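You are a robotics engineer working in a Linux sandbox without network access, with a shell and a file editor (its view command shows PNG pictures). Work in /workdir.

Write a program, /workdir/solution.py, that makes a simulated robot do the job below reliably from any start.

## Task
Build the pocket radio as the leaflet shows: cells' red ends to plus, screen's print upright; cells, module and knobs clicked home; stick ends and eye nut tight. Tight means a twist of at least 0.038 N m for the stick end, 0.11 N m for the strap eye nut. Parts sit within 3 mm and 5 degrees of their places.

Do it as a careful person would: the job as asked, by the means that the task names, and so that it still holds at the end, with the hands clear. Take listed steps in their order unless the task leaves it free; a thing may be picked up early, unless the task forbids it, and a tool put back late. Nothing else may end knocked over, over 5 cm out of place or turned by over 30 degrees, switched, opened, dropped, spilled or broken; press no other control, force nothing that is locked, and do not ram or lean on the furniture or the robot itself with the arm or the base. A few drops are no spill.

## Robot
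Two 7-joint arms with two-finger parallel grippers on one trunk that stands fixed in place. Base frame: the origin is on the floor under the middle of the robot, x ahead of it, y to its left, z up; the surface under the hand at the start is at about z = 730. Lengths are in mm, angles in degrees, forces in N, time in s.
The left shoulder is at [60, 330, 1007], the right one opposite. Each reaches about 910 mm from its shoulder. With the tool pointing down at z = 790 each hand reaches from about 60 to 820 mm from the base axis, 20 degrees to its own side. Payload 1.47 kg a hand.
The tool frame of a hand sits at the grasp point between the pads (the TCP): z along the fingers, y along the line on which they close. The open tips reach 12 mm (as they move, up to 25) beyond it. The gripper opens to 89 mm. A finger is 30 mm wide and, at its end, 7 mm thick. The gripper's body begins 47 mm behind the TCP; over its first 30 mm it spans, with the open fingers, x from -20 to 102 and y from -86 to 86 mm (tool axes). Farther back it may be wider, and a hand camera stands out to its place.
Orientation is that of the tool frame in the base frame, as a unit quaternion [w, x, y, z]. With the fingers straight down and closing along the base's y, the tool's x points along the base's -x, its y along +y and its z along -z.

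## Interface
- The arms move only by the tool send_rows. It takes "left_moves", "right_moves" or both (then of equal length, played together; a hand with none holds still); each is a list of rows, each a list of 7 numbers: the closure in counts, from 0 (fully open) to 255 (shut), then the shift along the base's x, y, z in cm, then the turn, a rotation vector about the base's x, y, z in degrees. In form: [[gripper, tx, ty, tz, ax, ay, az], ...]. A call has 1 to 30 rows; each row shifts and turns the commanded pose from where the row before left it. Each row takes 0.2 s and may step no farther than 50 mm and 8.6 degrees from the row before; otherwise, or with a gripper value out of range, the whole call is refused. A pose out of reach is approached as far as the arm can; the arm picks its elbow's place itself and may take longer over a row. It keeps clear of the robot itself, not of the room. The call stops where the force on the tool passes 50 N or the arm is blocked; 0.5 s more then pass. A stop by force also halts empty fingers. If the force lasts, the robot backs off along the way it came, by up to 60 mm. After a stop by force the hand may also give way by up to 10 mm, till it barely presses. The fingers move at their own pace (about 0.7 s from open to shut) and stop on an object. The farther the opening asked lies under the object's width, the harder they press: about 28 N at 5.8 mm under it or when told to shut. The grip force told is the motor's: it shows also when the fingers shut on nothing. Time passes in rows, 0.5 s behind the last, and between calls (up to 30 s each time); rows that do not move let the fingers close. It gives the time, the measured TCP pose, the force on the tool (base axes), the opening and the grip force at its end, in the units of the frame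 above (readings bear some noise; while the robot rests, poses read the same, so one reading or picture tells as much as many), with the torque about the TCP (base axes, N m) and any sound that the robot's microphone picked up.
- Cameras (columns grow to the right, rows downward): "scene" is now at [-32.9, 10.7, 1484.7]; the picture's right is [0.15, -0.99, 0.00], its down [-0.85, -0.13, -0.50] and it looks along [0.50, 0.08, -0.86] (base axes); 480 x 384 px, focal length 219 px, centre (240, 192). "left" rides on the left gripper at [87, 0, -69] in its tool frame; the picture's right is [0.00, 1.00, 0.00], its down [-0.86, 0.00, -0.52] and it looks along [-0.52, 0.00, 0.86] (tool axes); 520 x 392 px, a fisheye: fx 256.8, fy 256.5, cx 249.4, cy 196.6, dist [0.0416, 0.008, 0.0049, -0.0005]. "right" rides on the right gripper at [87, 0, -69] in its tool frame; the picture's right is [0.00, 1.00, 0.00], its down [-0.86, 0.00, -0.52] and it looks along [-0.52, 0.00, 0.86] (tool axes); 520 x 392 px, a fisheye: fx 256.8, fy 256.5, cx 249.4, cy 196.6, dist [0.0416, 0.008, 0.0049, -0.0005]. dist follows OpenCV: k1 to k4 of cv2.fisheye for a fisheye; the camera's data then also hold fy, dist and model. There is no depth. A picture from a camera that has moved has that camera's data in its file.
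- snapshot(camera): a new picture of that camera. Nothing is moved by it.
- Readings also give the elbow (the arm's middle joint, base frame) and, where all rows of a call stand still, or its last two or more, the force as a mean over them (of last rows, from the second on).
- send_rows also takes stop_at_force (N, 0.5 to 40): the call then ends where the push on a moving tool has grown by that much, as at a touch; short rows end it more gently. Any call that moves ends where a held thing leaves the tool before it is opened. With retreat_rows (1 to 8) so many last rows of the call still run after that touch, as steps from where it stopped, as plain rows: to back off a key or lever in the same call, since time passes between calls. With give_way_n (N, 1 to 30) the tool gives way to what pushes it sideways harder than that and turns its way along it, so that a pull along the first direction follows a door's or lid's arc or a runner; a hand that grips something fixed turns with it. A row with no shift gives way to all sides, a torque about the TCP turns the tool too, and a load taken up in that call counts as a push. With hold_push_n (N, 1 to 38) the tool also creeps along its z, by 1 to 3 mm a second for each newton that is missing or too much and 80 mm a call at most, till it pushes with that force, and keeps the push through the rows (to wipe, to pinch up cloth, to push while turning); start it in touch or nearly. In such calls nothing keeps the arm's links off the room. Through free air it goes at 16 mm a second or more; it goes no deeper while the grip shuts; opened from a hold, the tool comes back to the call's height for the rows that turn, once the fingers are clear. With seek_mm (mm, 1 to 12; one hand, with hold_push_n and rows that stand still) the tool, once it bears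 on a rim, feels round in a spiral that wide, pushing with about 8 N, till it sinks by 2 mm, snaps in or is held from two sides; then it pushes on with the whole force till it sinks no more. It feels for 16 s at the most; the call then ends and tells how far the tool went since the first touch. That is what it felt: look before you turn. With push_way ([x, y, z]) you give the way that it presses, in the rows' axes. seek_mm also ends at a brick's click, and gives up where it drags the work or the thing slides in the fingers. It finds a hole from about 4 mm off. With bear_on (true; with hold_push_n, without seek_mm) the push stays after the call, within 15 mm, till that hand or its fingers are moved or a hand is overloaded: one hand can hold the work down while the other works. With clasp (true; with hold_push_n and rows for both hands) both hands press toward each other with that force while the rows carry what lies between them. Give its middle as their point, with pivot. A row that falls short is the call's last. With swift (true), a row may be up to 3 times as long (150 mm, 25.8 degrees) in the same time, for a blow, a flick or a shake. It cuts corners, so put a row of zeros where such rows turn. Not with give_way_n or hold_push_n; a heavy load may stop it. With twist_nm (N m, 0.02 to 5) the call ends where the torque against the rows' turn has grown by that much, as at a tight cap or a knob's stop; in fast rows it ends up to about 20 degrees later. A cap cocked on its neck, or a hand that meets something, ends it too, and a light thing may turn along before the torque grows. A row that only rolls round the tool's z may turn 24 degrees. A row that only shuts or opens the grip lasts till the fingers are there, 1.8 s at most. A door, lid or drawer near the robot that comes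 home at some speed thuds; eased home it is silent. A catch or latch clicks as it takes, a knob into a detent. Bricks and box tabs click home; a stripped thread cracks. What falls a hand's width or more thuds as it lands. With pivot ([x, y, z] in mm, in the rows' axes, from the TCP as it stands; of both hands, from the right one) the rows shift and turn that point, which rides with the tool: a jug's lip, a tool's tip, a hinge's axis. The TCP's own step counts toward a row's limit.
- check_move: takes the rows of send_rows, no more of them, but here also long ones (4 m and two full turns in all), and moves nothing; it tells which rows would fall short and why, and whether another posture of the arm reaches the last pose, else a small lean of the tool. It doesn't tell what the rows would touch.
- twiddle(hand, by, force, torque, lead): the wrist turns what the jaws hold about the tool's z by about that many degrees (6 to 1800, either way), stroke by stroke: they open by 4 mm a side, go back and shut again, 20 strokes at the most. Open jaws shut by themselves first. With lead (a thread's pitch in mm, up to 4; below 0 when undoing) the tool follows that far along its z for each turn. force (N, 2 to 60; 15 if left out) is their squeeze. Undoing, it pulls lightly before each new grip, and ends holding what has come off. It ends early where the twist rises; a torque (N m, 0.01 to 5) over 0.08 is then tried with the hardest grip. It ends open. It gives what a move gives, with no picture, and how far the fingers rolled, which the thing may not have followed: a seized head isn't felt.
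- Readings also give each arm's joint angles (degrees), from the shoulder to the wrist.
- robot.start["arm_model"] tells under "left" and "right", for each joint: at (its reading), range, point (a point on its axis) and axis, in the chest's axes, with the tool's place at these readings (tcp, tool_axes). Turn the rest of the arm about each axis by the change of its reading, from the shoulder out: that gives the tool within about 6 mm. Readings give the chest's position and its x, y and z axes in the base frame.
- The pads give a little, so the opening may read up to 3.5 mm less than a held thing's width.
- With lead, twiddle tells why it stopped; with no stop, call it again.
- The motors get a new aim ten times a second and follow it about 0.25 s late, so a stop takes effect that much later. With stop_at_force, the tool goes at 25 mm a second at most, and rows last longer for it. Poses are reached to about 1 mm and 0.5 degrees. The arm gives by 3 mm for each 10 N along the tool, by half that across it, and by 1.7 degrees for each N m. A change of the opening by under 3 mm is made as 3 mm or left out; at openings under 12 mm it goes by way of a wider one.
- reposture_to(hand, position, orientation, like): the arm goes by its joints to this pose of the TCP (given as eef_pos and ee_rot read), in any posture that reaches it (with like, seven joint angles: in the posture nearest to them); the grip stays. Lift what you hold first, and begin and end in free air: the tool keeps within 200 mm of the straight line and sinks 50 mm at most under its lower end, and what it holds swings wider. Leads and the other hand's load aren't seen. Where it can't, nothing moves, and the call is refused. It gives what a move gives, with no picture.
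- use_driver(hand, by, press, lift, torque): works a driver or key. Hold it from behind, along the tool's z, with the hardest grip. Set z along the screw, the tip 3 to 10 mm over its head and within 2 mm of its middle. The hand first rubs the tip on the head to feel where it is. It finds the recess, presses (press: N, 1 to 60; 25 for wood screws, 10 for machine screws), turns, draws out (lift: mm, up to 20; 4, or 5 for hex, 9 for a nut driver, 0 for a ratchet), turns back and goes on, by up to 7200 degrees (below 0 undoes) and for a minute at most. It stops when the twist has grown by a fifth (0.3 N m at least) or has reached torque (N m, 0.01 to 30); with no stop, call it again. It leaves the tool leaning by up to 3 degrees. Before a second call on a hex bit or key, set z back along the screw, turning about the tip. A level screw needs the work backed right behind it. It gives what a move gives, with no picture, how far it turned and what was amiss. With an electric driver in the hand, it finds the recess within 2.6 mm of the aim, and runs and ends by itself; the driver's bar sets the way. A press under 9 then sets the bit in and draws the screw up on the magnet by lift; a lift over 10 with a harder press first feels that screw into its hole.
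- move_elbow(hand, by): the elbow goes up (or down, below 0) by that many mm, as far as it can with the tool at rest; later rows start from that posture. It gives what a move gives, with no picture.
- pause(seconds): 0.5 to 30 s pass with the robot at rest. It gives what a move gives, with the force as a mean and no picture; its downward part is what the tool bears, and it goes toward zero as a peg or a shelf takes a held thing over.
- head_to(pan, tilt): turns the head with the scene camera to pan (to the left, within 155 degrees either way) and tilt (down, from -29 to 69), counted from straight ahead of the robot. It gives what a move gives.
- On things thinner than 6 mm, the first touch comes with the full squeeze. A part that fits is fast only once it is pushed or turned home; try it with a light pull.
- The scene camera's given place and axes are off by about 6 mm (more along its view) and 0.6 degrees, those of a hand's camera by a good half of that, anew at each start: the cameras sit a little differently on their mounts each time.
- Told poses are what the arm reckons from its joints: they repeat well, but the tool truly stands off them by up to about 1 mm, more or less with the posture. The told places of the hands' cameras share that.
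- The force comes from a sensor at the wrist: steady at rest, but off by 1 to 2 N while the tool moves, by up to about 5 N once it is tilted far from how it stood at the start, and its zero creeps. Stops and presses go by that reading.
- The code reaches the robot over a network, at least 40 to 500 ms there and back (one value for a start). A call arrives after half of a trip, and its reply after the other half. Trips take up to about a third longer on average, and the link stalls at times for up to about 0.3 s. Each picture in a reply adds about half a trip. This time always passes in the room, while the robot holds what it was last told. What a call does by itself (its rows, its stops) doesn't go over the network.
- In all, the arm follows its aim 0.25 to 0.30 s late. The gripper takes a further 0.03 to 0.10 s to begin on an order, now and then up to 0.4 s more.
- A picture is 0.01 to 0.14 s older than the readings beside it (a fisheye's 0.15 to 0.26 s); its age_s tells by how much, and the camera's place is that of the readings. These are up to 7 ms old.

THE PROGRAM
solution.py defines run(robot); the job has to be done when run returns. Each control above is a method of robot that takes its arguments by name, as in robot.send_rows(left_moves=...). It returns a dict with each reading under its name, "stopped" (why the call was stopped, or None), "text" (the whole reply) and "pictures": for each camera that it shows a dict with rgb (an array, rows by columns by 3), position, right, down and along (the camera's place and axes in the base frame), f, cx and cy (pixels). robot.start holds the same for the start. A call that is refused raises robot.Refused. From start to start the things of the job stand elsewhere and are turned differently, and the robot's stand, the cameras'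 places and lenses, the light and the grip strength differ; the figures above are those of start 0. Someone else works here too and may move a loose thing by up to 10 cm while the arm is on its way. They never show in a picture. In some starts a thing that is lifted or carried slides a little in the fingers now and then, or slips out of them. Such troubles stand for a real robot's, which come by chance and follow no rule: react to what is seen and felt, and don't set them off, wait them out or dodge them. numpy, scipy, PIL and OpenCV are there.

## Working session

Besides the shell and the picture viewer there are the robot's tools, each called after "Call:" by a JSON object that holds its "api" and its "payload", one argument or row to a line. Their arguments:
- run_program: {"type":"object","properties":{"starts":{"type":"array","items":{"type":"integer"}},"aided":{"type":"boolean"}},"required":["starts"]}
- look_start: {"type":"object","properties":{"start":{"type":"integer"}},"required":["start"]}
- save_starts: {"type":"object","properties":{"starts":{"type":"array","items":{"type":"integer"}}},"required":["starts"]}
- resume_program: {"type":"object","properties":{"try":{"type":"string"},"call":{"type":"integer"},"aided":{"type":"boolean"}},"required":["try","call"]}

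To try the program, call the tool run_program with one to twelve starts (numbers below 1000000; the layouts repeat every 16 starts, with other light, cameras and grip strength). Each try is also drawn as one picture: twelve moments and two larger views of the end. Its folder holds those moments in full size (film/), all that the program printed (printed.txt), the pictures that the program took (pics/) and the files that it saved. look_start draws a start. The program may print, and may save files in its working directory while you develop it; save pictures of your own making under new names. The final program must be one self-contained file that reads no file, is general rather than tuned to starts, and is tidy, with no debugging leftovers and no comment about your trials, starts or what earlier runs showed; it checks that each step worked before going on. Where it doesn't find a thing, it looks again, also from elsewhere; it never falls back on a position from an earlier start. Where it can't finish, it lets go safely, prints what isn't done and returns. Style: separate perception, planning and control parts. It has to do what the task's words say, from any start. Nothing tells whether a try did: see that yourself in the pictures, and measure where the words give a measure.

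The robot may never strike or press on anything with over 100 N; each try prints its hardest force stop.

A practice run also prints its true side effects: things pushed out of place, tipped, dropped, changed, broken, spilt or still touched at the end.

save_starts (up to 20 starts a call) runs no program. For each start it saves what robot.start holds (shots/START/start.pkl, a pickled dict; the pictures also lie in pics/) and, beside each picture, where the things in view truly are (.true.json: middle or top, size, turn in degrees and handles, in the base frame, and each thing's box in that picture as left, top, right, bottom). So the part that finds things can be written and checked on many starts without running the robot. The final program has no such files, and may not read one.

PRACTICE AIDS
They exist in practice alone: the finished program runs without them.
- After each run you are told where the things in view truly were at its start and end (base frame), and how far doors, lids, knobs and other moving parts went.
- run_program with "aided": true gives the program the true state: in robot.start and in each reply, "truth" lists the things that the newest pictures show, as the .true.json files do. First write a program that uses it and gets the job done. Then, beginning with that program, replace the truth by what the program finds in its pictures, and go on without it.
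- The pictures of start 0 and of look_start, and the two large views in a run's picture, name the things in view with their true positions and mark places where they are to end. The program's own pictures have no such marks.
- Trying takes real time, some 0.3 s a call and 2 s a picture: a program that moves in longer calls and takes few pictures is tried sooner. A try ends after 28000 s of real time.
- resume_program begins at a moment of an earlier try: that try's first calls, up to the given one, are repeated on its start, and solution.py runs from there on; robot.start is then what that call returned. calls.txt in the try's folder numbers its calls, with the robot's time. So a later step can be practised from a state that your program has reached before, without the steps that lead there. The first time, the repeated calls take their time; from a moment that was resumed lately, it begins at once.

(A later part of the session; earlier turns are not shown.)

```bash
cd /workdir; f(){ grep -v "track\|align\|mark\|send 1.5\|in_hand" $1 | cut -c1-${2:-165}; }; f runs/017_start48/log.txt | awk '/== step screen/{exit} /DROP/{f=1} f' | head -75
```

```text
118 #71 DROP left cell over radio [423.9  98.1 858. ]
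123 #73 !!! the part slipped out of the fingers
134 #81 !!! the part isn't where it was expected
146 #88 LEFT CELL p26 cell [269.7 263.9 750.1] y-111 t0 sc0.92 | err [-0.3 -0.1  0.1] y158.0 t9
158 #93     hover p27 [ 0.3  0.5 -0. ] cell [270.  264.4 750.1] y-111 t0 sc0.90 | err [-0.   0.4  0.1] y158.0 t9
167 #98     took left build open +14 w 18.0 off [-0.1 -0.5  0.1] [ 17. -23.   1. 179.   0.  25.  -4.]
180 #106       send 3 at [401.7, 64.4, 791.3] F [-0.7, -0.2, 0.6] T [0.05, -0.08, 0.01] w 18.0   stopped in row 2 (left hand): TOUCH
180 #106       height 16.9 [-0.  -0.1]
185 #107       send 3 at [402.2, 64.4, 791.1] F [0.5, -0.4, 2.7] T [0.03, -0.11, -0.01] w 18.0   
185 #107       height 16.7 [ 0.5 -0.2]
185 #108       height 16.7 [ 0.4 -0.2]
193 #115       send 3 at [400.1, 63.7, 791.2] F [-0.4, 0.5, 0.5] T [-0.05, -0.05, 0.0] w 18.0   stopped in row 2 (left hand): TOUCH
193 #115       height 16.8 [-0.2 -0.5]
198 #116       send 3 at [400.3, 63.8, 791.0] F [-0.8, 0.2, 2.8] T [0.07, -0.02, 0.0] w 18.0   
198 #116       height 16.6 [ 0.  -0.4]
198 #117       height 16.6 [-0.  -0.4]
203 #121       send 3 at [399.9, 63.7, 791.3] F [-0.1, 0.3, 0.1] T [-0.04, 0.02, 0.01] w 18.0   stopped in row 2 (left hand): TOUCH
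203 #121       height 17.0 [ 0.3 -0.2]
208 #122       send 3 at [400.4, 63.6, 791.3] F [1.0, -0.3, 2.7] T [-0.03, -0.07, 0.01] w 18.0   
208 #122       height 17.0 [ 0.8 -0.3]
208 #123       height 16.9 [ 0.7 -0.3]
216 #130       send 3 at [399.1, 63.3, 791.5] F [-0.2, -0.4, 0.7] T [0.06, -0.05, 0.0] w 18.0   stopped in row 2 (left hand): TOUCH
216 #130       height 17.1 [-0.1 -0.5]
221 #131       send 3 at [399.9, 63.3, 791.0] F [0.8, -0.4, 2.8] T [0.0, -0.05, 0.0] w 18.0   
221 #131       height 16.6 [ 0.9 -0.4]
221 #132       height 16.6 [ 1.  -0.5]
229 #139       send 3 at [399.8, 64.2, 791.2] F [-0.4, -0.2, 0.1] T [0.03, -0.06, 0.0] w 18.0   stopped in row 3 (left hand): TOUCH
229 #139       height 16.8 [0.5 0.3]
234 #140       send 3 at [399.9, 63.6, 791.1] F [0.9, -0.2, 3.1] T [0.03, -0.02, 0.0] w 18.0   
234 #140       height 16.7 [ 0.7 -0.2]
252 #141       send 8 4 at [399.7, 62.9, 791.2] F [-0.9, 1.7, 8.7] T [0.11, 0.02, -0.01] w 18.0   
254 #142       height 16.9 [0.1 0. ]
254 #143       height 16.9 [0.1 0. ]
255 #144 !!! the part didn't go into its seat
265 #147       send 3 at [270.0, 264.1, 770.1] F [0.1, 0.3, 1.3] T [-0.04, -0.05, -0.02] w 18.0   stopped in row 11 (left hand): TOUCH
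278 #156 LEFT CELL p39 cell [269.4 263.3 750.1] y-111 t0 sc0.93 | err [-0.6 -0.7  0.1] y158.0 t9
290 #161     hover p40 [ 0.1  0.5 -0. ] cell [269.5 263.8 750.1] y-111 t0 sc0.89 | err [-0.5 -0.2  0.1] y158.0 t9
297 #165     took left build open +14 w 18.0 off [-0.2 -0.3  0.2] [ 17. -23.   0. 179.   0.  25.  -4.]
311 #173       send 3 at [398.9, 63.7, 791.6] F [-0.2, 0.5, 0.5] T [-0.03, 0.01, 0.0] w 18.0   stopped in row 2 (left hand): TOUCH
311 #173       height 17.0 [-0.  -0.1]
316 #174       send 3 at [399.3, 63.3, 791.4] F [0.7, 0.2, 2.5] T [-0.04, -0.06, 0.01] w 18.0   
316 #174       height 16.8 [ 0.4 -0.5]
316 #175       height 16.4 [ 0.4 -0.5]
323 #181       send 3 at [398.8, 63.5, 791.5] F [-0.4, -0.2, 0.5] T [0.02, -0.05, 0.0] w 18.0   stopped in row 2 (left hand): TOUCH
323 #181       height 16.6 [ 0.1 -0.2]
328 #182       send 3 at [398.8, 63.0, 791.5] F [0.7, -0.3, 2.9] T [0.02, -0.07, 0.0] w 18.0   
328 #182       height 16.6 [ 0.1 -0.7]
328 #183       height 16.5 [ 0.1 -0.8]
336 #190       send 3 at [398.2, 63.9, 791.4] F [-0.5, -0.1, 0.7] T [0.01, -0.09, 0.01] w 18.0   stopped in row 3 (left hand): TOUCH
336 #190       height 16.4 [-0.5 -0. ]
341 #191       send 3 at [398.4, 63.8, 791.3] F [0.2, 0.1, 2.9] T [0.01, -0.13, 0.02] w 18.0   
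341 #191       height 16.3 [-0.3 -0.2]
341 #192       height 16.3 [-0.3 -0.1]
346 #196       send 3 at [398.4, 63.2, 791.4] F [-0.4, -0.1, 0.7] T [0.02, -0.05, 0.01] w 18.0   stopped in row 3 (left hand): TOUCH
346 #196       height 16.6 [-0.1 -0.5]
350 #197       send 3 at [398.5, 63.1, 791.3] F [0.3, -0.5, 2.4] T [-0.02, -0.08, -0.01] w 18.0   
350 #197       height 16.5 [-0.  -0.5]
350 #198       height 16.3 [ 0.  -0.6]
359 #205       send 3 at [399.2, 63.9, 791.4] F [-0.5, -0.1, 0.4] T [0.02, -0.08, -0.01] w 18.0   stopped in row 3 (left hand): TOUCH
359 #205       height 16.5 [0.4 0.2]
364 #206       send 3 at [399.6, 63.7, 791.4] F [0.8, -0.1, 2.8] T [0.02, -0.07, 0.0] w 18.0   
364 #206       height 16.5 [ 0.9 -0. ]
381 #207       send 8 4 at [399.7, 63.8, 791.2] F [-0.8, -0.6, 7.2] T [0.03, -0.07, 0.0] w 18.0   
382 #208       height 16.4 [-0.7  1.5]
382 #209       height 16.4 [-0.8  1.4]
384 #210 !!! the part didn't go into its seat
394 #213       send 3 at [270.8, 263.2, 770.1] F [-0.7, -0.1, 1.0] T [0.07, -0.06, -0.01] w 18.0   stopped in row 12 (left hand): TOUCH
408 #222 LEFT CELL p52 cell [270.4 262.  750.1] y-111 t0 sc0.93 | err [-0.6 -0.   0.1] y158.0 t9
419 #227     hover p53 [ 0.4  0.6 -0. ] cell [270.8 262.6 750.1] y-111 t0 sc0.90 | err [-0.2  0.6  0.1] y158.0 t9
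430 #234     took left build open +14 w 18.4 off [-0.  -0.3 -0.1] [ 17. -23.   0. 179.   1.  24.  -4.]
444 #242       send 3 at [399.0, 64.0, 792.0] F [-0.8, 0.0, 0.6] T [0.02, -0.1, 0.01] w 18.0   stopped in row 3 (left hand): TOUCH
444 #242       height 16.9 [ 0.2 -0.4]
449 #243       send 3 at [399.2, 64.3, 791.9] F [-0.8, 0.4, 3.2] T [-0.03, -0.05, 0.0] w 18.0   
449 #243       height 16.8 [0.4 0. ]
449 #244       height 16.9 [0.4 0.1]
```

```bash
cd /workdir; tail -12 runs/017_start48/log.txt | cut -c1-200; tail -4 runs/017_start48/calls.txt | cut -c1-200; ls -l --time-style=full-iso runs/017_start48 | awk '{print $7,$9}' | cut -c1-8,19- | sed -n '2,6p'; for s in 48 49; do ls -l --time-style=full-iso runs/017_start$s/snap* | awk '{print substr($7,1,8),$9}' | awk 'NR%40==1{print} END{print}' | sed 's/runs.*snap_//' | tr '\n' ' '; echo; done; tail -2 runs/017_start49/log.txt; ps aux --sort=-%cpu | head -4 | cut -c1-150
```

```text
5903 #1844      track p362 d [0.  0.4 0. ] [ 0.  -0.  -0.1] face shell [436.7  23.  775.8] y4 t0 sc0.31 | err [  -9.3 -288.    15.8] y67.0 t0
5903 #1844 EYE NUT p362 eye nut [409.6 140.6 752.9] y127 t0 sc0.78 | err [-0.4  0.6 -0.1] y126.0 t0
5917 #1849     hover p363 [-0.2  0.2  0. ] eye nut [409.4 140.8 752.9] y124 t0 sc0.78 | err [-0.6  0.8 -0.1] y126.0 t0
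5922 #1851     took left build open +14 w 16.4 off [ 0.3  0.1 -0.1] [ 23.   9.   5. 144.  -2.  27. 126.]
5927 #1854      in_hand p364 [-0.  -0.  -2.8] eye nut [444.2  23.7 835.8] y150 t0 sc0.75 | err [ 0.2 -0.3 -0.2] y147.0 t1
5927 #1854      track p364 d [-0.1 -1.  -0. ] [-0.   0.   0.2] face shell [441.6  23.5 775.8] y2 t0 sc0.22 | err [  -4.4 -287.5   15.8] y67.0 t0
5927 #1854      track p364 d [-0.  -0.7 -0. ] [-0.   0.   0.2] face shell [450.5  23.7 775.8] y2 t0 sc0.33 | err [   4.5 -287.3   15.8] y67.0 t0
5937 #1860       height 6.3 [-0.2  0.1]
5958 #1861       twid 0.16 at [443.6, 26.0, 833.6] F [-0.1, -0.1, 1.1] T [0.0, -0.01, 0.0] w 0.0  310.0 the grip shut on nothing
5958 #1861 !!! the part couldn't be turned (the grip shut on nothing)
6000 #1870      track p366 d [0.  0.2 0. ] [-0.   0.   0.1] face shell [441.9  24.6 775.8] y2 t0 sc0.23 | err [  -4.1 -286.4   15.8] y67.0 t0
6000 #1870      track p366 d [0.  0.3 0. ] [-0.   0.   0.2] face shell [450.7  33.4 775.8] y6 t0 sc0.25 | err [   4.7 -277.6   15.8] y67.0 t0
1873 6014.6 s send_rows
1874 6014.9 s snapshot
1875 6016.9 s send_rows
1876 6017.1 s snapshot
00:00:00 calls.txt
07:54:54 film
00:00:00 film.png
07:51:33 log.txt
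07:52:00 pics
00:05:32 001_scene_run-start.pkl 00:16:17 041_left_aim.pkl 00:33:27 081_left_enter.pkl 01:47:26 121_left_look_at.pkl 02:11:59 161_left_overview.pkl 04:45:54 201_right_look_at.pkl 07:07:57 241_left_enter.pkl 07:20:54 281_left_aim.pkl 07:34:13 321_left_enter.pkl 07:48:38 361_left_look_at.pkl 07:51:56 367_left_look_at.pkl 
00:05:35 001_scene_run-start.pkl 00:16:14 041_left_aim.pkl 00:29:05 081_right_approach.pkl 00:40:37 121_left_aim.pkl 01:03:04 161_right_look_at.pkl 01:19:58 201_right_look_at.pkl 01:37:24 241_left_approach.pkl 01:50:19 281_left_right_way_up.pkl 01:55:43 305_left_right_way_up.pkl 
3900 #1902 SKIPPED right stick end
3905 #1904 END cpu 726
USER       PID %CPU %MEM    VSZ   RSS TTY      STAT START   TIME COMMAND
root         1  0.3  0.3  65972 13736 ?        S<Ll Dec25   2:45 /process_api --firecracker-init --addr 0.0.0.0:2024 --max-ws-buffer-size 32768 --bloc
root      5990  0.2  0.0      0     0 ?        I    07:06   0:06 [kdamond.0]
```

```bash
cd /workdir && grep "== step\|DROP\|!!!\|SKIP\|survey\|[0-9] [A-Z][A-Z ]* p[0-9]" runs/017_start48/log.txt | cut -c1-135 | awk '{k=$0; sub(/^[0-9]+ #[0-9]+ /,"",k); sub(/p[0-9]+ .*/,"",k); if(c[k]++<3 || k~/step|DROP/) print}' | head -60; grep "track" runs/017_start48/log.txt | awk 'NR%12==1' | cut -c1-110
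```

```text
80 #54 survey kn0.90 kn0.84 li0.83 th0.86 fa0.86 pi0.84 ce0.79 sc0.76 ce0.77 st0.70 ey0.69 st0.50 lacking [] cpu 12
80 #54 == step left cell
97 #60 LEFT CELL p21 cell [284.3 189.6 750.1] y-24 t0 sc0.83 | err [-0.7 -0.4  0.1] y-115.0 t9
118 #71 DROP left cell over radio [423.9  98.1 858. ]
123 #73 !!! the part slipped out of the fingers
134 #81 !!! the part isn't where it was expected
146 #88 LEFT CELL p26 cell [269.7 263.9 750.1] y-111 t0 sc0.92 | err [-0.3 -0.1  0.1] y158.0 t9
255 #144 !!! the part didn't go into its seat
278 #156 LEFT CELL p39 cell [269.4 263.3 750.1] y-111 t0 sc0.93 | err [-0.6 -0.7  0.1] y158.0 t9
384 #210 !!! the part didn't go into its seat
518 #280 !!! the part didn't go into its seat
948 #488 !!! the part lies where it can't be gripped
1017 #495 !!! the part lies where it can't be gripped
1048 #496 SKIPPED left cell
1048 #496 == step right cell
1086 #502 RIGHT CELL p108 cell [273.7 258.6 750.1] y-111 t0 sc0.93 | err [-0.3 -0.4  0.1] y159.0 t9
1086 #502 !!! the part lies where it can't be gripped
1155 #509 RIGHT CELL p110 cell [273.6 258.5 750.1] y-111 t0 sc0.93 | err [-0.4 -0.5  0.1] y159.0 t9
1224 #516 RIGHT CELL p112 cell [273.6 258.7 750.1] y-111 t0 sc0.92 | err [-0.4 -0.3  0.1] y159.0 t9
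1733 #562 SKIPPED right cell
1733 #562 == step link module
1744 #570 LINK MODULE p128 link module [ 436.6 -136.1  753.3] y76 t0 sc0.76 | err [-0.4  0.9 -0.7] y-14.0 t0
1764 #578 DROP link module on the way [465.4 -47.  858. ]
1769 #580 !!! the part slipped out of the fingers
1802 #596 LINK MODULE p133 link module [444.  -75.3 753.3] y-127 t90 sc0.69 | err [-0.   1.7  0.3] y-142.0 t90
1862 #628 LINK MODULE p138 link module [312.4 -81.7 753.3] y-120 t90 sc0.70 | err [-0.6  1.3  0.3] y-121.0 t90
1939 #668 !!! the arm didn't get all the way (it fell short)
1946 #670 !!! the arm didn't get all the way (it fell short)
1988 #694 !!! the arm didn't get all the way (it fell short)
1995 #698 !!! the arm fell short
2079 #743 !!! the arm fell short
2088 #750 !!! the part isn't where it was expected
2147 #778 survey kn0.90 kn0.84 th0.86 fa0.86 pi0.84 sc0.76 st0.70 ey0.69 st0.50 lacking ['link module'] cpu 4201
2147 #778 survey kn0.90 kn0.84 th0.86 fa0.86 pi0.84 sc0.76 st0.70 ey0.69 st0.50 lacking ['link module'] cpu 4229
2147 #778 !!! the part wasn't found
2214 #804 survey kn0.90 kn0.84 th0.86 fa0.86 pi0.84 sc0.76 st0.70 ey0.69 st0.50 lacking ['link module'] cpu 4250
2214 #804 survey kn0.90 kn0.84 th0.86 fa0.86 pi0.84 sc0.76 st0.70 ey0.69 st0.50 lacking ['link module'] cpu 4270
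2214 #804 !!! the part wasn't found
2214 #804 SKIPPED link module
2214 #804 == step screen board
2252 #810 SCREEN BOARD p173 screen board [ 458.1 -279.4  753.7] y-172 t0 sc0.78 | err [ 0.1  0.6 -0.3] y98.0 t0
2321 #817 SCREEN BOARD p175 screen board [ 458.2 -279.4  753.7] y-172 t0 sc0.78 | err [ 0.2  0.6 -0.3] y98.0 t0
2390 #824 SCREEN BOARD p177 screen board [ 458.2 -279.4  753.7] y-172 t0 sc0.79 | err [ 0.2  0.6 -0.3] y98.0 t0
2902 #872 SKIPPED screen board
2902 #872 == step throttle gimbal
2941 #878 THROTTLE GIMBAL p193 throttle gimbal [ 339.2 -175.4  765. ] y37 t0 sc0.87 | err [0.2 0.6 0. ] y37.0 t0
3010 #885 THROTTLE GIMBAL p195 throttle gimbal [ 339.1 -175.6  765. ] y37 t0 sc0.87 | err [0.1 0.4 0. ] y37.0 t0
3079 #892 THROTTLE GIMBAL p197 throttle gimbal [ 339.1 -175.4  765. ] y37 t0 sc0.87 | err [0.1 0.6 0. ] y37.0 t0
3594 #942 SKIPPED throttle gimbal
3594 #942 == step pitch gimbal
3631 #948 PITCH GIMBAL p213 pitch gimbal [ 513.8 -118.1  765. ] y-16 t0 sc0.89 | err [-0.2  0.9  0. ] y-16.0 t0
3700 #955 PITCH GIMBAL p215 pitch gimbal [ 514.  -118.1  765. ] y74 t0 sc0.91 | err [-0.   0.9  0. ] y-16.0 t0
3770 #962 PITCH GIMBAL p217 pitch gimbal [ 513.8 -118.3  765. ] y-16 t0 sc0.90 | err [-0.2  0.7  0. ] y-16.0 t0
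4285 #1012 SKIPPED pitch gimbal
4285 #1012 == step face shell
4296 #1020 FACE SHELL p233 face shell [437.4 327.3 760. ] y165 t0 sc0.97 | err [-0.6  0.3  0. ] y75.0 t0
4317 #1032 DROP face shell on the way [432.  297.8 858. ]
4321 #1034 !!! the part slipped out of the fingers
4332 #1042 FACE SHELL p236 face shell [440.5 310.7 760. ] y156 t0 sc0.96 | err [-0.5 -0.3 -0. ] y65.0 t0
4491 #1127 FACE SHELL p249 face shell [440.2 309.7 760. ] y156 t0 sc0.97 | err [-0.8 -0.3 -0. ] y65.0 t0
134 #81      track p24 d [ 1.1  1.  -0. ] [0.  0.  0.5] shell [443.7  27.  767.7] y0 t0 sc0.81
450 #246      track p56 d [ 0.6 -0.7 -0. ] [-0.  0.  0.] shell [441.4  26.  767.7] y1 t0 sc0.84
724 #392      track p86 d [ 0.4 -0.5 -0. ] [-0.  0.  0.] shell [441.6  25.6 767.7] y1 t0 sc0.86
2088 #750      track p155 d [ 0. -0. -0.] [ 0.  0. -0.] shell [434.9  15.6 775.5] y5 t0 sc0.35
```

```bash
cd /workdir && grep "== step\|DROP\|!!!\|SKIP\|survey\|toppl\|confirm\|[0-9] [A-Z][A-Z ]* p[0-9]" runs/017_start49/log.txt | sed 's/ \+/ /g; s/confirm p\([0-9]*\) d .*\] \([a-z ]*\[[^]]*\] y\)/confirm p\1 \2/' | cut -c1-125 | awk '/== step left knob/{exit} 1' | tail -n +3
```

```text
98 #63 LEFT CELL p21 cell [390.4 37.6 750.1] y166 t0 sc0.80 | err [ 0.4 -0.4 0.1] y76.0 t9
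113 #70 DROP left cell over radio [485.9 96.9 858. ]
122 #72 !!! the part slipped out of the fingers
148 #86 LEFT CELL p26 cell [483.3 162.2 750.2] y-171 t0 sc0.77 | err [ 0.3 -0.8 0.2] y99.0 t155
203 #117 confirm p30 cell [452.1 62.5 755.2] y-1 t1 sc0.92 | err [ 0.1 -0.5 0.2] y-90.0 t153
203 #117 == step right cell
212 #123 RIGHT CELL p32 cell [269.7 387. 739.1] y146 t0 sc0.89 | err [-0.3 0. 0.1] y56.0 t56
233 #135 DROP right cell on the way [430.5 223.3 858. ]
240 #137 !!! the part slipped out of the fingers
252 #145 RIGHT CELL p35 cell [415. 213.7 750.1] y71 t0 sc0.66 | err [10. -3.3 0.1] y162.0 t9
298 #171 !!! the part didn't click home
320 #183 RIGHT CELL p39 cell [405.5 216.9 749.4] y-109 t1 sc0.88 | err [ 0.5 -0.1 -0.6] y161.0 t9
372 #211 confirm p43 cell [451.4 -12.3 755.3] y0 t1 sc0.90 | err [ 0.4 -0.3 0.3] y-89.0 t10
372 #211 == step link module
380 #217 LINK MODULE p45 link module [450.3 183.8 753.3] y65 t0 sc0.81 | err [ 0.3 -0.2 -0.7] y155.0 t0
393 #223 DROP link module over radio [527.5 3.1 858. ]
398 #225 !!! the part slipped out of the fingers
414 #235 LINK MODULE p49 link module [525.2 -27.6 755.1] y-90 t91 sc0.63 | err [ 0.2 1.4 -0.9] y158.0 t90
472 #264 LINK MODULE p53 link module [363.5 5.9 753.3] y-89 t90 sc0.71 | err [-0.5 0.9 0.3] y-89.0 t90
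511 #287 LINK MODULE p56 link module [ 395.6 -134.2 753.3] y-174 t0 sc0.84 | err [-0.4 -0.2 -0.7] y-84.0 t0
566 #320 confirm p60 link module [528.2 25.3 756. ] y180 t0 sc0.84 | err [-0.8 -0.7 -1. ] y-90.0 t0
566 #320 == step screen board
574 #326 SCREEN BOARD p62 screen board [ 444.5 -266.1 757.1] y130 t6 sc0.79 | err [ 0.5 -0.1 0.1] y40.0 t6
597 #338 DROP screen board on the way [ 472.5 -188.1 858. ]
601 #340 !!! the part slipped out of the fingers
614 #348 SCREEN BOARD p65 screen board [ 479.9 -175.6 751.5] y80 t97 sc0.80 | err [-0.1 -0.6 0.5] y-9.0 t93
639 #360 toppled
650 #367 SCREEN BOARD p68 screen board [ 478.1 -185.4 751.9] y81 t93 sc0.79 | err [ 0.1 -0.4 0.9] y-9.0 t93
688 #388 SCREEN BOARD p71 screen board [ 543. -220. 750.6] y90 t97 sc0.77 | err [-0. -1. -0.4] y0.0 t93
706 #396 toppled
717 #403 SCREEN BOARD p74 screen board [ 543. -235.8 750.6] y90 t96 sc0.78 | err [ 0. -0.8 -0.4] y0.0 t93
742 #416 toppled
752 #423 SCREEN BOARD p77 screen board [ 542.9 -253.5 751.5] y90 t104 sc0.81 | err [-0.1 -2.5 0.5] y0.0 t93
772 #432 toppled
783 #439 SCREEN BOARD p80 screen board [ 542.8 -252.1 751.6] y90 t94 sc0.79 | err [-0.2 -1.1 0.6] y0.0 t93
812 #451 toppled
823 #458 SCREEN BOARD p83 screen board [ 543.6 -268.1 750.3] y90 t104 sc0.78 | err [ 0.6 -2.1 -0.7] y0.0 t93
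873 #481 SCREEN BOARD p86 screen board [ 560.1 -221.5 750.6] y90 t103 sc0.77 | err [ 0.1 -2.5 -0.4] y0.0 t93
898 #494 toppled
908 #501 SCREEN BOARD p89 screen board [ 560.3 -225.4 751.3] y91 t96 sc0.77 | err [ 0.3 -1.4 0.3] y0.0 t93
933 #514 toppled
933 #514 SKIPPED screen board
933 #514 == step throttle gimbal
944 #521 THROTTLE GIMBAL p92 throttle gimbal [ 556.4 -327.7 754. ] y-3 t0 sc0.85 | err [ 0.4 -0.7 0. ] y87.0 t0
971 #534 DROP throttle gimbal on the way [ 576.3 -234.4 858. ]
975 #536 !!! the part slipped out of the fingers
1000 #550 THROTTLE GIMBAL p97 throttle gimbal [ 553. -335.2 754. ] y-3 t0 sc0.88 | err [-0. -0.2 0. ] y86.0 t0
1049 #580 confirm p101 throttle gimbal [522.1 68.9 768.2] y90 t1 sc0.84 | err [ 0.1 -0.1 0.2] y180.0 t0
1049 #580 == step pitch gimbal
1058 #586 PITCH GIMBAL p103 pitch gimbal [ 536.3 -106.2 765. ] y-17 t0 sc0.87 | err [ 0.3 -0.2 0. ] y-17.0 t0
1082 #598 DROP pitch gimbal on the way [527.8 -45.2 858. ]
1086 #600 !!! the part slipped out of the fingers
1100 #608 PITCH GIMBAL p106 pitch gimbal [535.4 -73.2 771.3] y35 t12 sc0.72 | err [ 0.4 -0.2 -0.7] y-54.0 t12
1146 #633 confirm p110 pitch gimbal [521.9 -18.6 768.3] y1 t1 sc0.85 | err [-0.1 -0.6 0.3] y-90.0 t0
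1146 #633 == step face shell
1159 #642 FACE SHELL p112 face shell [504.2 351.4 759.2] y-59 t6 sc0.93 | err [ 0.2 -0.6 0.2] y-149.0 t6
1182 #655 DROP face shell on the way [539.9 133.3 858. ]
1186 #657 !!! the part slipped out of the fingers
1215 #671 FACE SHELL p117 face shell [529.4 197. 765.3] y-30 t4 sc0.94 | err [ 0.4 -0. 0.3] y-120.0 t4
1278 #711 confirm p123 face shell [493.5 24.9 768.1] y-1 t0 sc0.97 | err [ 0.5 -0.1 0.1] y-91.0 t0
1278 #711 == step eye nut
1288 #717 EYE NUT p125 eye nut [394.4 100.3 749.2] y63 t90 sc0.60 | err [ 0.4 -0.7 0.2] y157.0 t89
1330 #740 EYE NUT p128 eye nut [363. 79.6 749.2] y55 t90 sc0.62 | err [ 0. -0.4 0.2] y152.0 t89
1373 #762 EYE NUT p131 eye nut [452.9 170.2 752.9] y44 t0 sc0.79 | err [-0.1 0.2 -0.1] y45.0 t0
1392 #774 DROP eye nut over radio [525.4 15.8 858. ]
1397 #776 !!! the part slipped out of the fingers
1407 #784 EYE NUT p134 eye nut [528.3 16.1 798.9] y31 t0 sc0.57 | err [ 0.3 -0.9 -0.1] y33.0 t0
1625 #818 confirm p138 eye nut [502.1 25.4 799.1] y3 t3 sc0.77 | err [ 0.1 -0.6 0.1] y3.0 t0
```

```bash
cd /workdir && awk '$1>=1802 && $1<=2090' runs/017_start48/log.txt | grep -v "track\|align\|mark\|send 1.5\|in_hand\|hover" | sed 's/ \+/ /g' | cut -c1-210; awk '/== step left stick/{f=1} /== step right stick/{exit} f' runs/017_start49/log.txt | grep -v "align\|mark\|send 1.5\|hover" | sed 's/ \+/ /g' | cut -c1-150 | head -24
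```

```text
1802 #596 LINK MODULE p133 link module [444. -75.3 753.3] y-127 t90 sc0.69 | err [-0. 1.7 0.3] y-142.0 t90
1822 #608 took right move open +14 w 26.0 off [ 0.8 -0.4 -0.3] [ 31. 19. 0. 129. -1. 31. 69.]
1829 #611 send 3 at [326.9, -91.7, 769.4] F [-0.8, -0.2, -0.2] T [0.04, -0.16, -0.04] w 26.0 stopped in row 11 (right hand): TOUCH
1862 #628 LINK MODULE p138 link module [312.4 -81.7 753.3] y-120 t90 sc0.70 | err [-0.6 1.3 0.3] y-121.0 t90
1890 #642 took left move open +14 w 34.0 off [ 0.4 -0.6 -0.6] [ 63. 26. 1. 116. -18. 47. -43.]
1899 #645 send 3 at [312.7, -64.9, 780.3] F [-0.1, -0.1, 1.1] T [0.07, -0.18, 0.0] w 34.0 stopped in row 5 (left hand): TOUCH
1914 #655 LINK MODULE p141 link module [299.9 -68.8 753.3] y103 t0 sc0.77 | err [-0.1 0.2 -0.7] y13.0 t0
1931 #664 took right build open +14 w 24.0 off [-0. -0.3 0. ] [ 38. 1. 10. 153. -1. 25. -55.]
1939 #668 !!! the arm didn't get all the way (it fell short)
1946 #670 !!! the arm didn't get all the way (it fell short)
1953 #674 send 3 at [300.1, -68.0, 777.7] F [-0.4, -0.3, 0.4] T [0.07, -0.1, -0.05] w 24.0 stopped in row 11 (right hand): TOUCH
1965 #683 LINK MODULE p145 link module [299.7 -68. 753.4] y103 t0 sc0.78 | err [-1.3 -0. -0.6] y13.0 t0
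1982 #692 took right build open +14 w 24.0 off [-0.3 0.5 -0.9] [ 39. 1. 9. 152. -1. 27. -54.]
1988 #694 !!! the arm didn't get all the way (it fell short)
1992 #697 !!! the arm didn't get all the way (it fell short)
1995 #698 !!! the arm fell short
2020 #711 LINK MODULE p149 link module [471.4 24.6 765.2] y8 t99 sc0.56 | err [-1.6 1.6 0.2] y-84.0 t100
2034 #720 took right move open +14 w 24.4 off [ 0.8 0.7 -0.5] [34. 37. 4. 92. 6. 63. 26.]
2044 #723 send 3 at [506.7, -245.7, 773.8] F [-3.1, -1.9, 0.8] T [0.1, -0.2, -0.48] w 24.0 stopped in row 10 (right hand): TOUCH
2056 #732 LINK MODULE p152 link module [ 506.4 -219.3 753.3] y89 t0 sc0.82 | err [-0.6 0.7 -0.7] y0.0 t0
2067 #737 took right build open +14 w 24.0 off [0.7 0.3 0.1] [ 20. 17. -6. 131. 3. 32. -77.]
2073 #739 !!! the arm didn't get all the way (it fell short)
2077 #742 !!! the arm didn't get all the way (it fell short)
2079 #743 !!! the arm fell short
2088 #750 !!! the part isn't where it was expected
2814 #1500 == step left stick end
2837 #1513 LEFT STICK END p224 stick end [ 329.2 -154.8 747.2] y-106 t90 sc0.76 | err [0.2 0.2 0.2] y-18.0 t90
2857 #1525 took right move open +14 w 12.8 off [-0.8 -0.6 0. ] [ 54. -6. -21. 166. 44. 11. 97.]
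2872 #1529 send 3 at [359.8, -161.9, 764.9] F [1.3, -2.4, 2.2] T [0.02, -0.03, -0.15] w 12.8 stopped in row 11 (right hand): TOUCH
2884 #1538 LEFT STICK END p227 stick end [ 349.1 -146.7 749.7] y1 t0 sc0.60 | err [ 1.1 0.3 -0.3] y-60.0 t0
2903 #1547 took right build open +14 w 12.5 off [0.5 0.3 0.3] [ 29. 1. 3. 156. -0. 24. 121.]
2905 #1548 DROP left stick end over radio [557.4 108.9 858. ]
2910 #1550 !!! the part slipped out of the fingers
2971 #1566 LEFT STICK END p232 stick end [282.9 183. 736.2] y-39 t90 sc0.55 | err [-0.1 0. 0.2] y57.0 t90
2987 #1575 took left move open +14 w 17.6 off [-0.2 -0.5 0.1] [ 36. -8. -1. 170. 0. 19. -93.]
2994 #1578 send 3 at [342.2, 69.7, 767.7] F [0.6, -0.4, -0.4] T [0.09, 0.04, 0.05] w 17.6 stopped in row 11 (left hand): TOUCH
3050 #1595 LEFT STICK END p237 stick end [348.7 79.9 747.2] y-28 t90 sc0.64 | err [ 0.7 -0.1 0.2] y60.0 t90
3063 #1601 send 4 at [359.5, 74.4, 769.3] F [0.3, -0.7, -0.5] T [0.1, 0.02, 0.03] w 26.2 stopped in row 9 (left hand): TOUCH
3065 #1603 took left move open +14 w 12.5 off [-0.8 -0.1 -0.8] [ 38. 16. 1. 131. 4. 48. 9.]
3076 #1606 send 3 at [476.0, 188.6, 765.3] F [0.2, -0.6, -0.5] T [-0.07, 0.02, 0.01] w 12.5 stopped in row 11 (left hand): TOUCH
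3117 #1615 LEFT STICK END p240 stick end [468.2 169.5 749.8] y-2 t0 sc0.60 | err [ 0.2 -0.5 -0.2] y-101.0 t0
3136 #1624 took left build open +14 w 12.5 off [-0.5 -0.1 -0.3] [ 25. 15. -3. 136. 2. 30. -72.]
3140 #1627 in_hand p242 [ 0. -0. 0.6] stick end [522.9 80.4 822.2] y-0 t0 sc0.79 | err [-0.1 -1.6 0.2] y-99.0 t0
3140 #1627 track p242 d [-2.1 -0.1 0. ] [ 0. 0. -0.2] face shell [491.5 27.1 770.8] y-0 t0 sc0.64 | err [-1.5 1.1 2.8] y-90.0 t0
3140 #1627 track p242 d [-2. 0.7 0. ] [ 0. 0. -0.3] face shell [491.6 24.3 770.8] y-0 t0 sc0.63 | err [-1.4 -1.7 2.8] y-90.0 t0
3148 #1633 height 13.0 [0.2 0.3]
3153 #1634 send 3 at [522.2, 108.5, 813.9] F [0.8, -0.6, -0.8] T [0.08, 0.1, 0.05] w 12.5 
3153 #1634 height -19.3 [-0.1 0.6]
3172 #1635 twid 0.06 at [521.6, 107.2, 810.5] F [0.4, -0.7, -0.7] T [0.08, 0.03, 0.05] w 0.0 130.0 the grip shut on nothing
```

```bash
cd /workdir && ls && wc -l src/* && cat dev/build.sh && cat src/a_geometry.py
```

```text
dev
pics
runs
shots
solution.py
src
src_old
start0
   84 src/a_geometry.py
   17 src/b_models.py
  174 src/b_models2.py
   46 src/b_models3.py
  100 src/b_models4.py
  104 src/c_view.py
   69 src/d_calib.py
  115 src/e_fit.py
  291 src/f_find.py
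   27 src/f_marks.py
   98 src/g_arm.py
  317 src/h_grasp.py
  155 src/i_hand.py
  403 src/j_job.py
 2000 total
#!/bin/bash
# usage: dev/build.sh [final]
cd /workdir
if [ "$1" = final ]; then cat src/*.py > solution.py; else cat src/*.py dev/log.py $1 > solution.py; fi
python3 -m py_compile solution.py && rm -rf __pycache__; wc -l solution.py
"""Builds the pocket radio from the parts that lie around its jig.

Lengths are in mm and angles in degrees; a pose is a 4 x 4 matrix. The file has five parts:
geometry, models of the things, perception, planning, and control with the job's steps.
"""
import contextlib
import dataclasses
import functools
import itertools

import cv2
import numpy as np
from scipy.optimize import least_squares
from scipy.spatial.transform import Rotation

# ======================================================================================
# Geometry
# ======================================================================================

X, Y, Z = np.eye(3)


def shift(x=0.0, y=0.0, z=0.0):
    pose = np.eye(4)
    pose[:3, 3] = x, y, z
    return pose


def turn(axis, angle=1.0):
    """A turn about the origin; the axis's length multiplies the angle."""
    pose = np.eye(4)
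    pose[:3, :3] = cv2.Rodrigues(np.radians(angle) * np.asarray(axis, float))[0]
    return pose


def inverse(pose):
    back = np.eye(4)
    back[:3, :3] = pose[:3, :3].T
    back[:3, 3] = -pose[:3, :3].T @ pose[:3, 3]
    return back


def apply(pose, points):
    return np.asarray(points, float) @ pose[:3, :3].T + pose[:3, 3]


def placed(pose, position):
    """The same orientation at another position."""
    moved = pose.copy()
    moved[:3, 3] = position
    return moved


def nudged(pose, step, about=None):
    """The pose after a shift step[:3] and a turn step[3:] about a point, both in the outer axes."""
    about = pose[:3, 3] if about is None else about
    return shift(*(about + step[:3])) @ turn(step[3:]) @ shift(*-about) @ pose


def turn_between(start, end):
    """The rotation vector, in the outer axes, that leads from one orientation to the other."""
    return Rotation.from_matrix(end[:3, :3] @ start[:3, :3].T).as_rotvec(degrees=True)


def swing(start, end):
    """The rotation vector of the shortest turn from one direction to the other."""
    axis = np.cross(start, end)
    return unit(axis) * np.degrees(np.arctan2(norm(axis), np.dot(start, end)))


def norm(vectors):
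    return np.linalg.norm(vectors, axis=-1)


def unit(vectors):
    return vectors / np.maximum(norm(vectors), 1e-9)[..., None]


def heading(vector):
    return np.degrees(np.arctan2(vector[1], vector[0]))


def wrapped(angle, period=360.0):
    return (angle + period / 2) % period - period / 2
```

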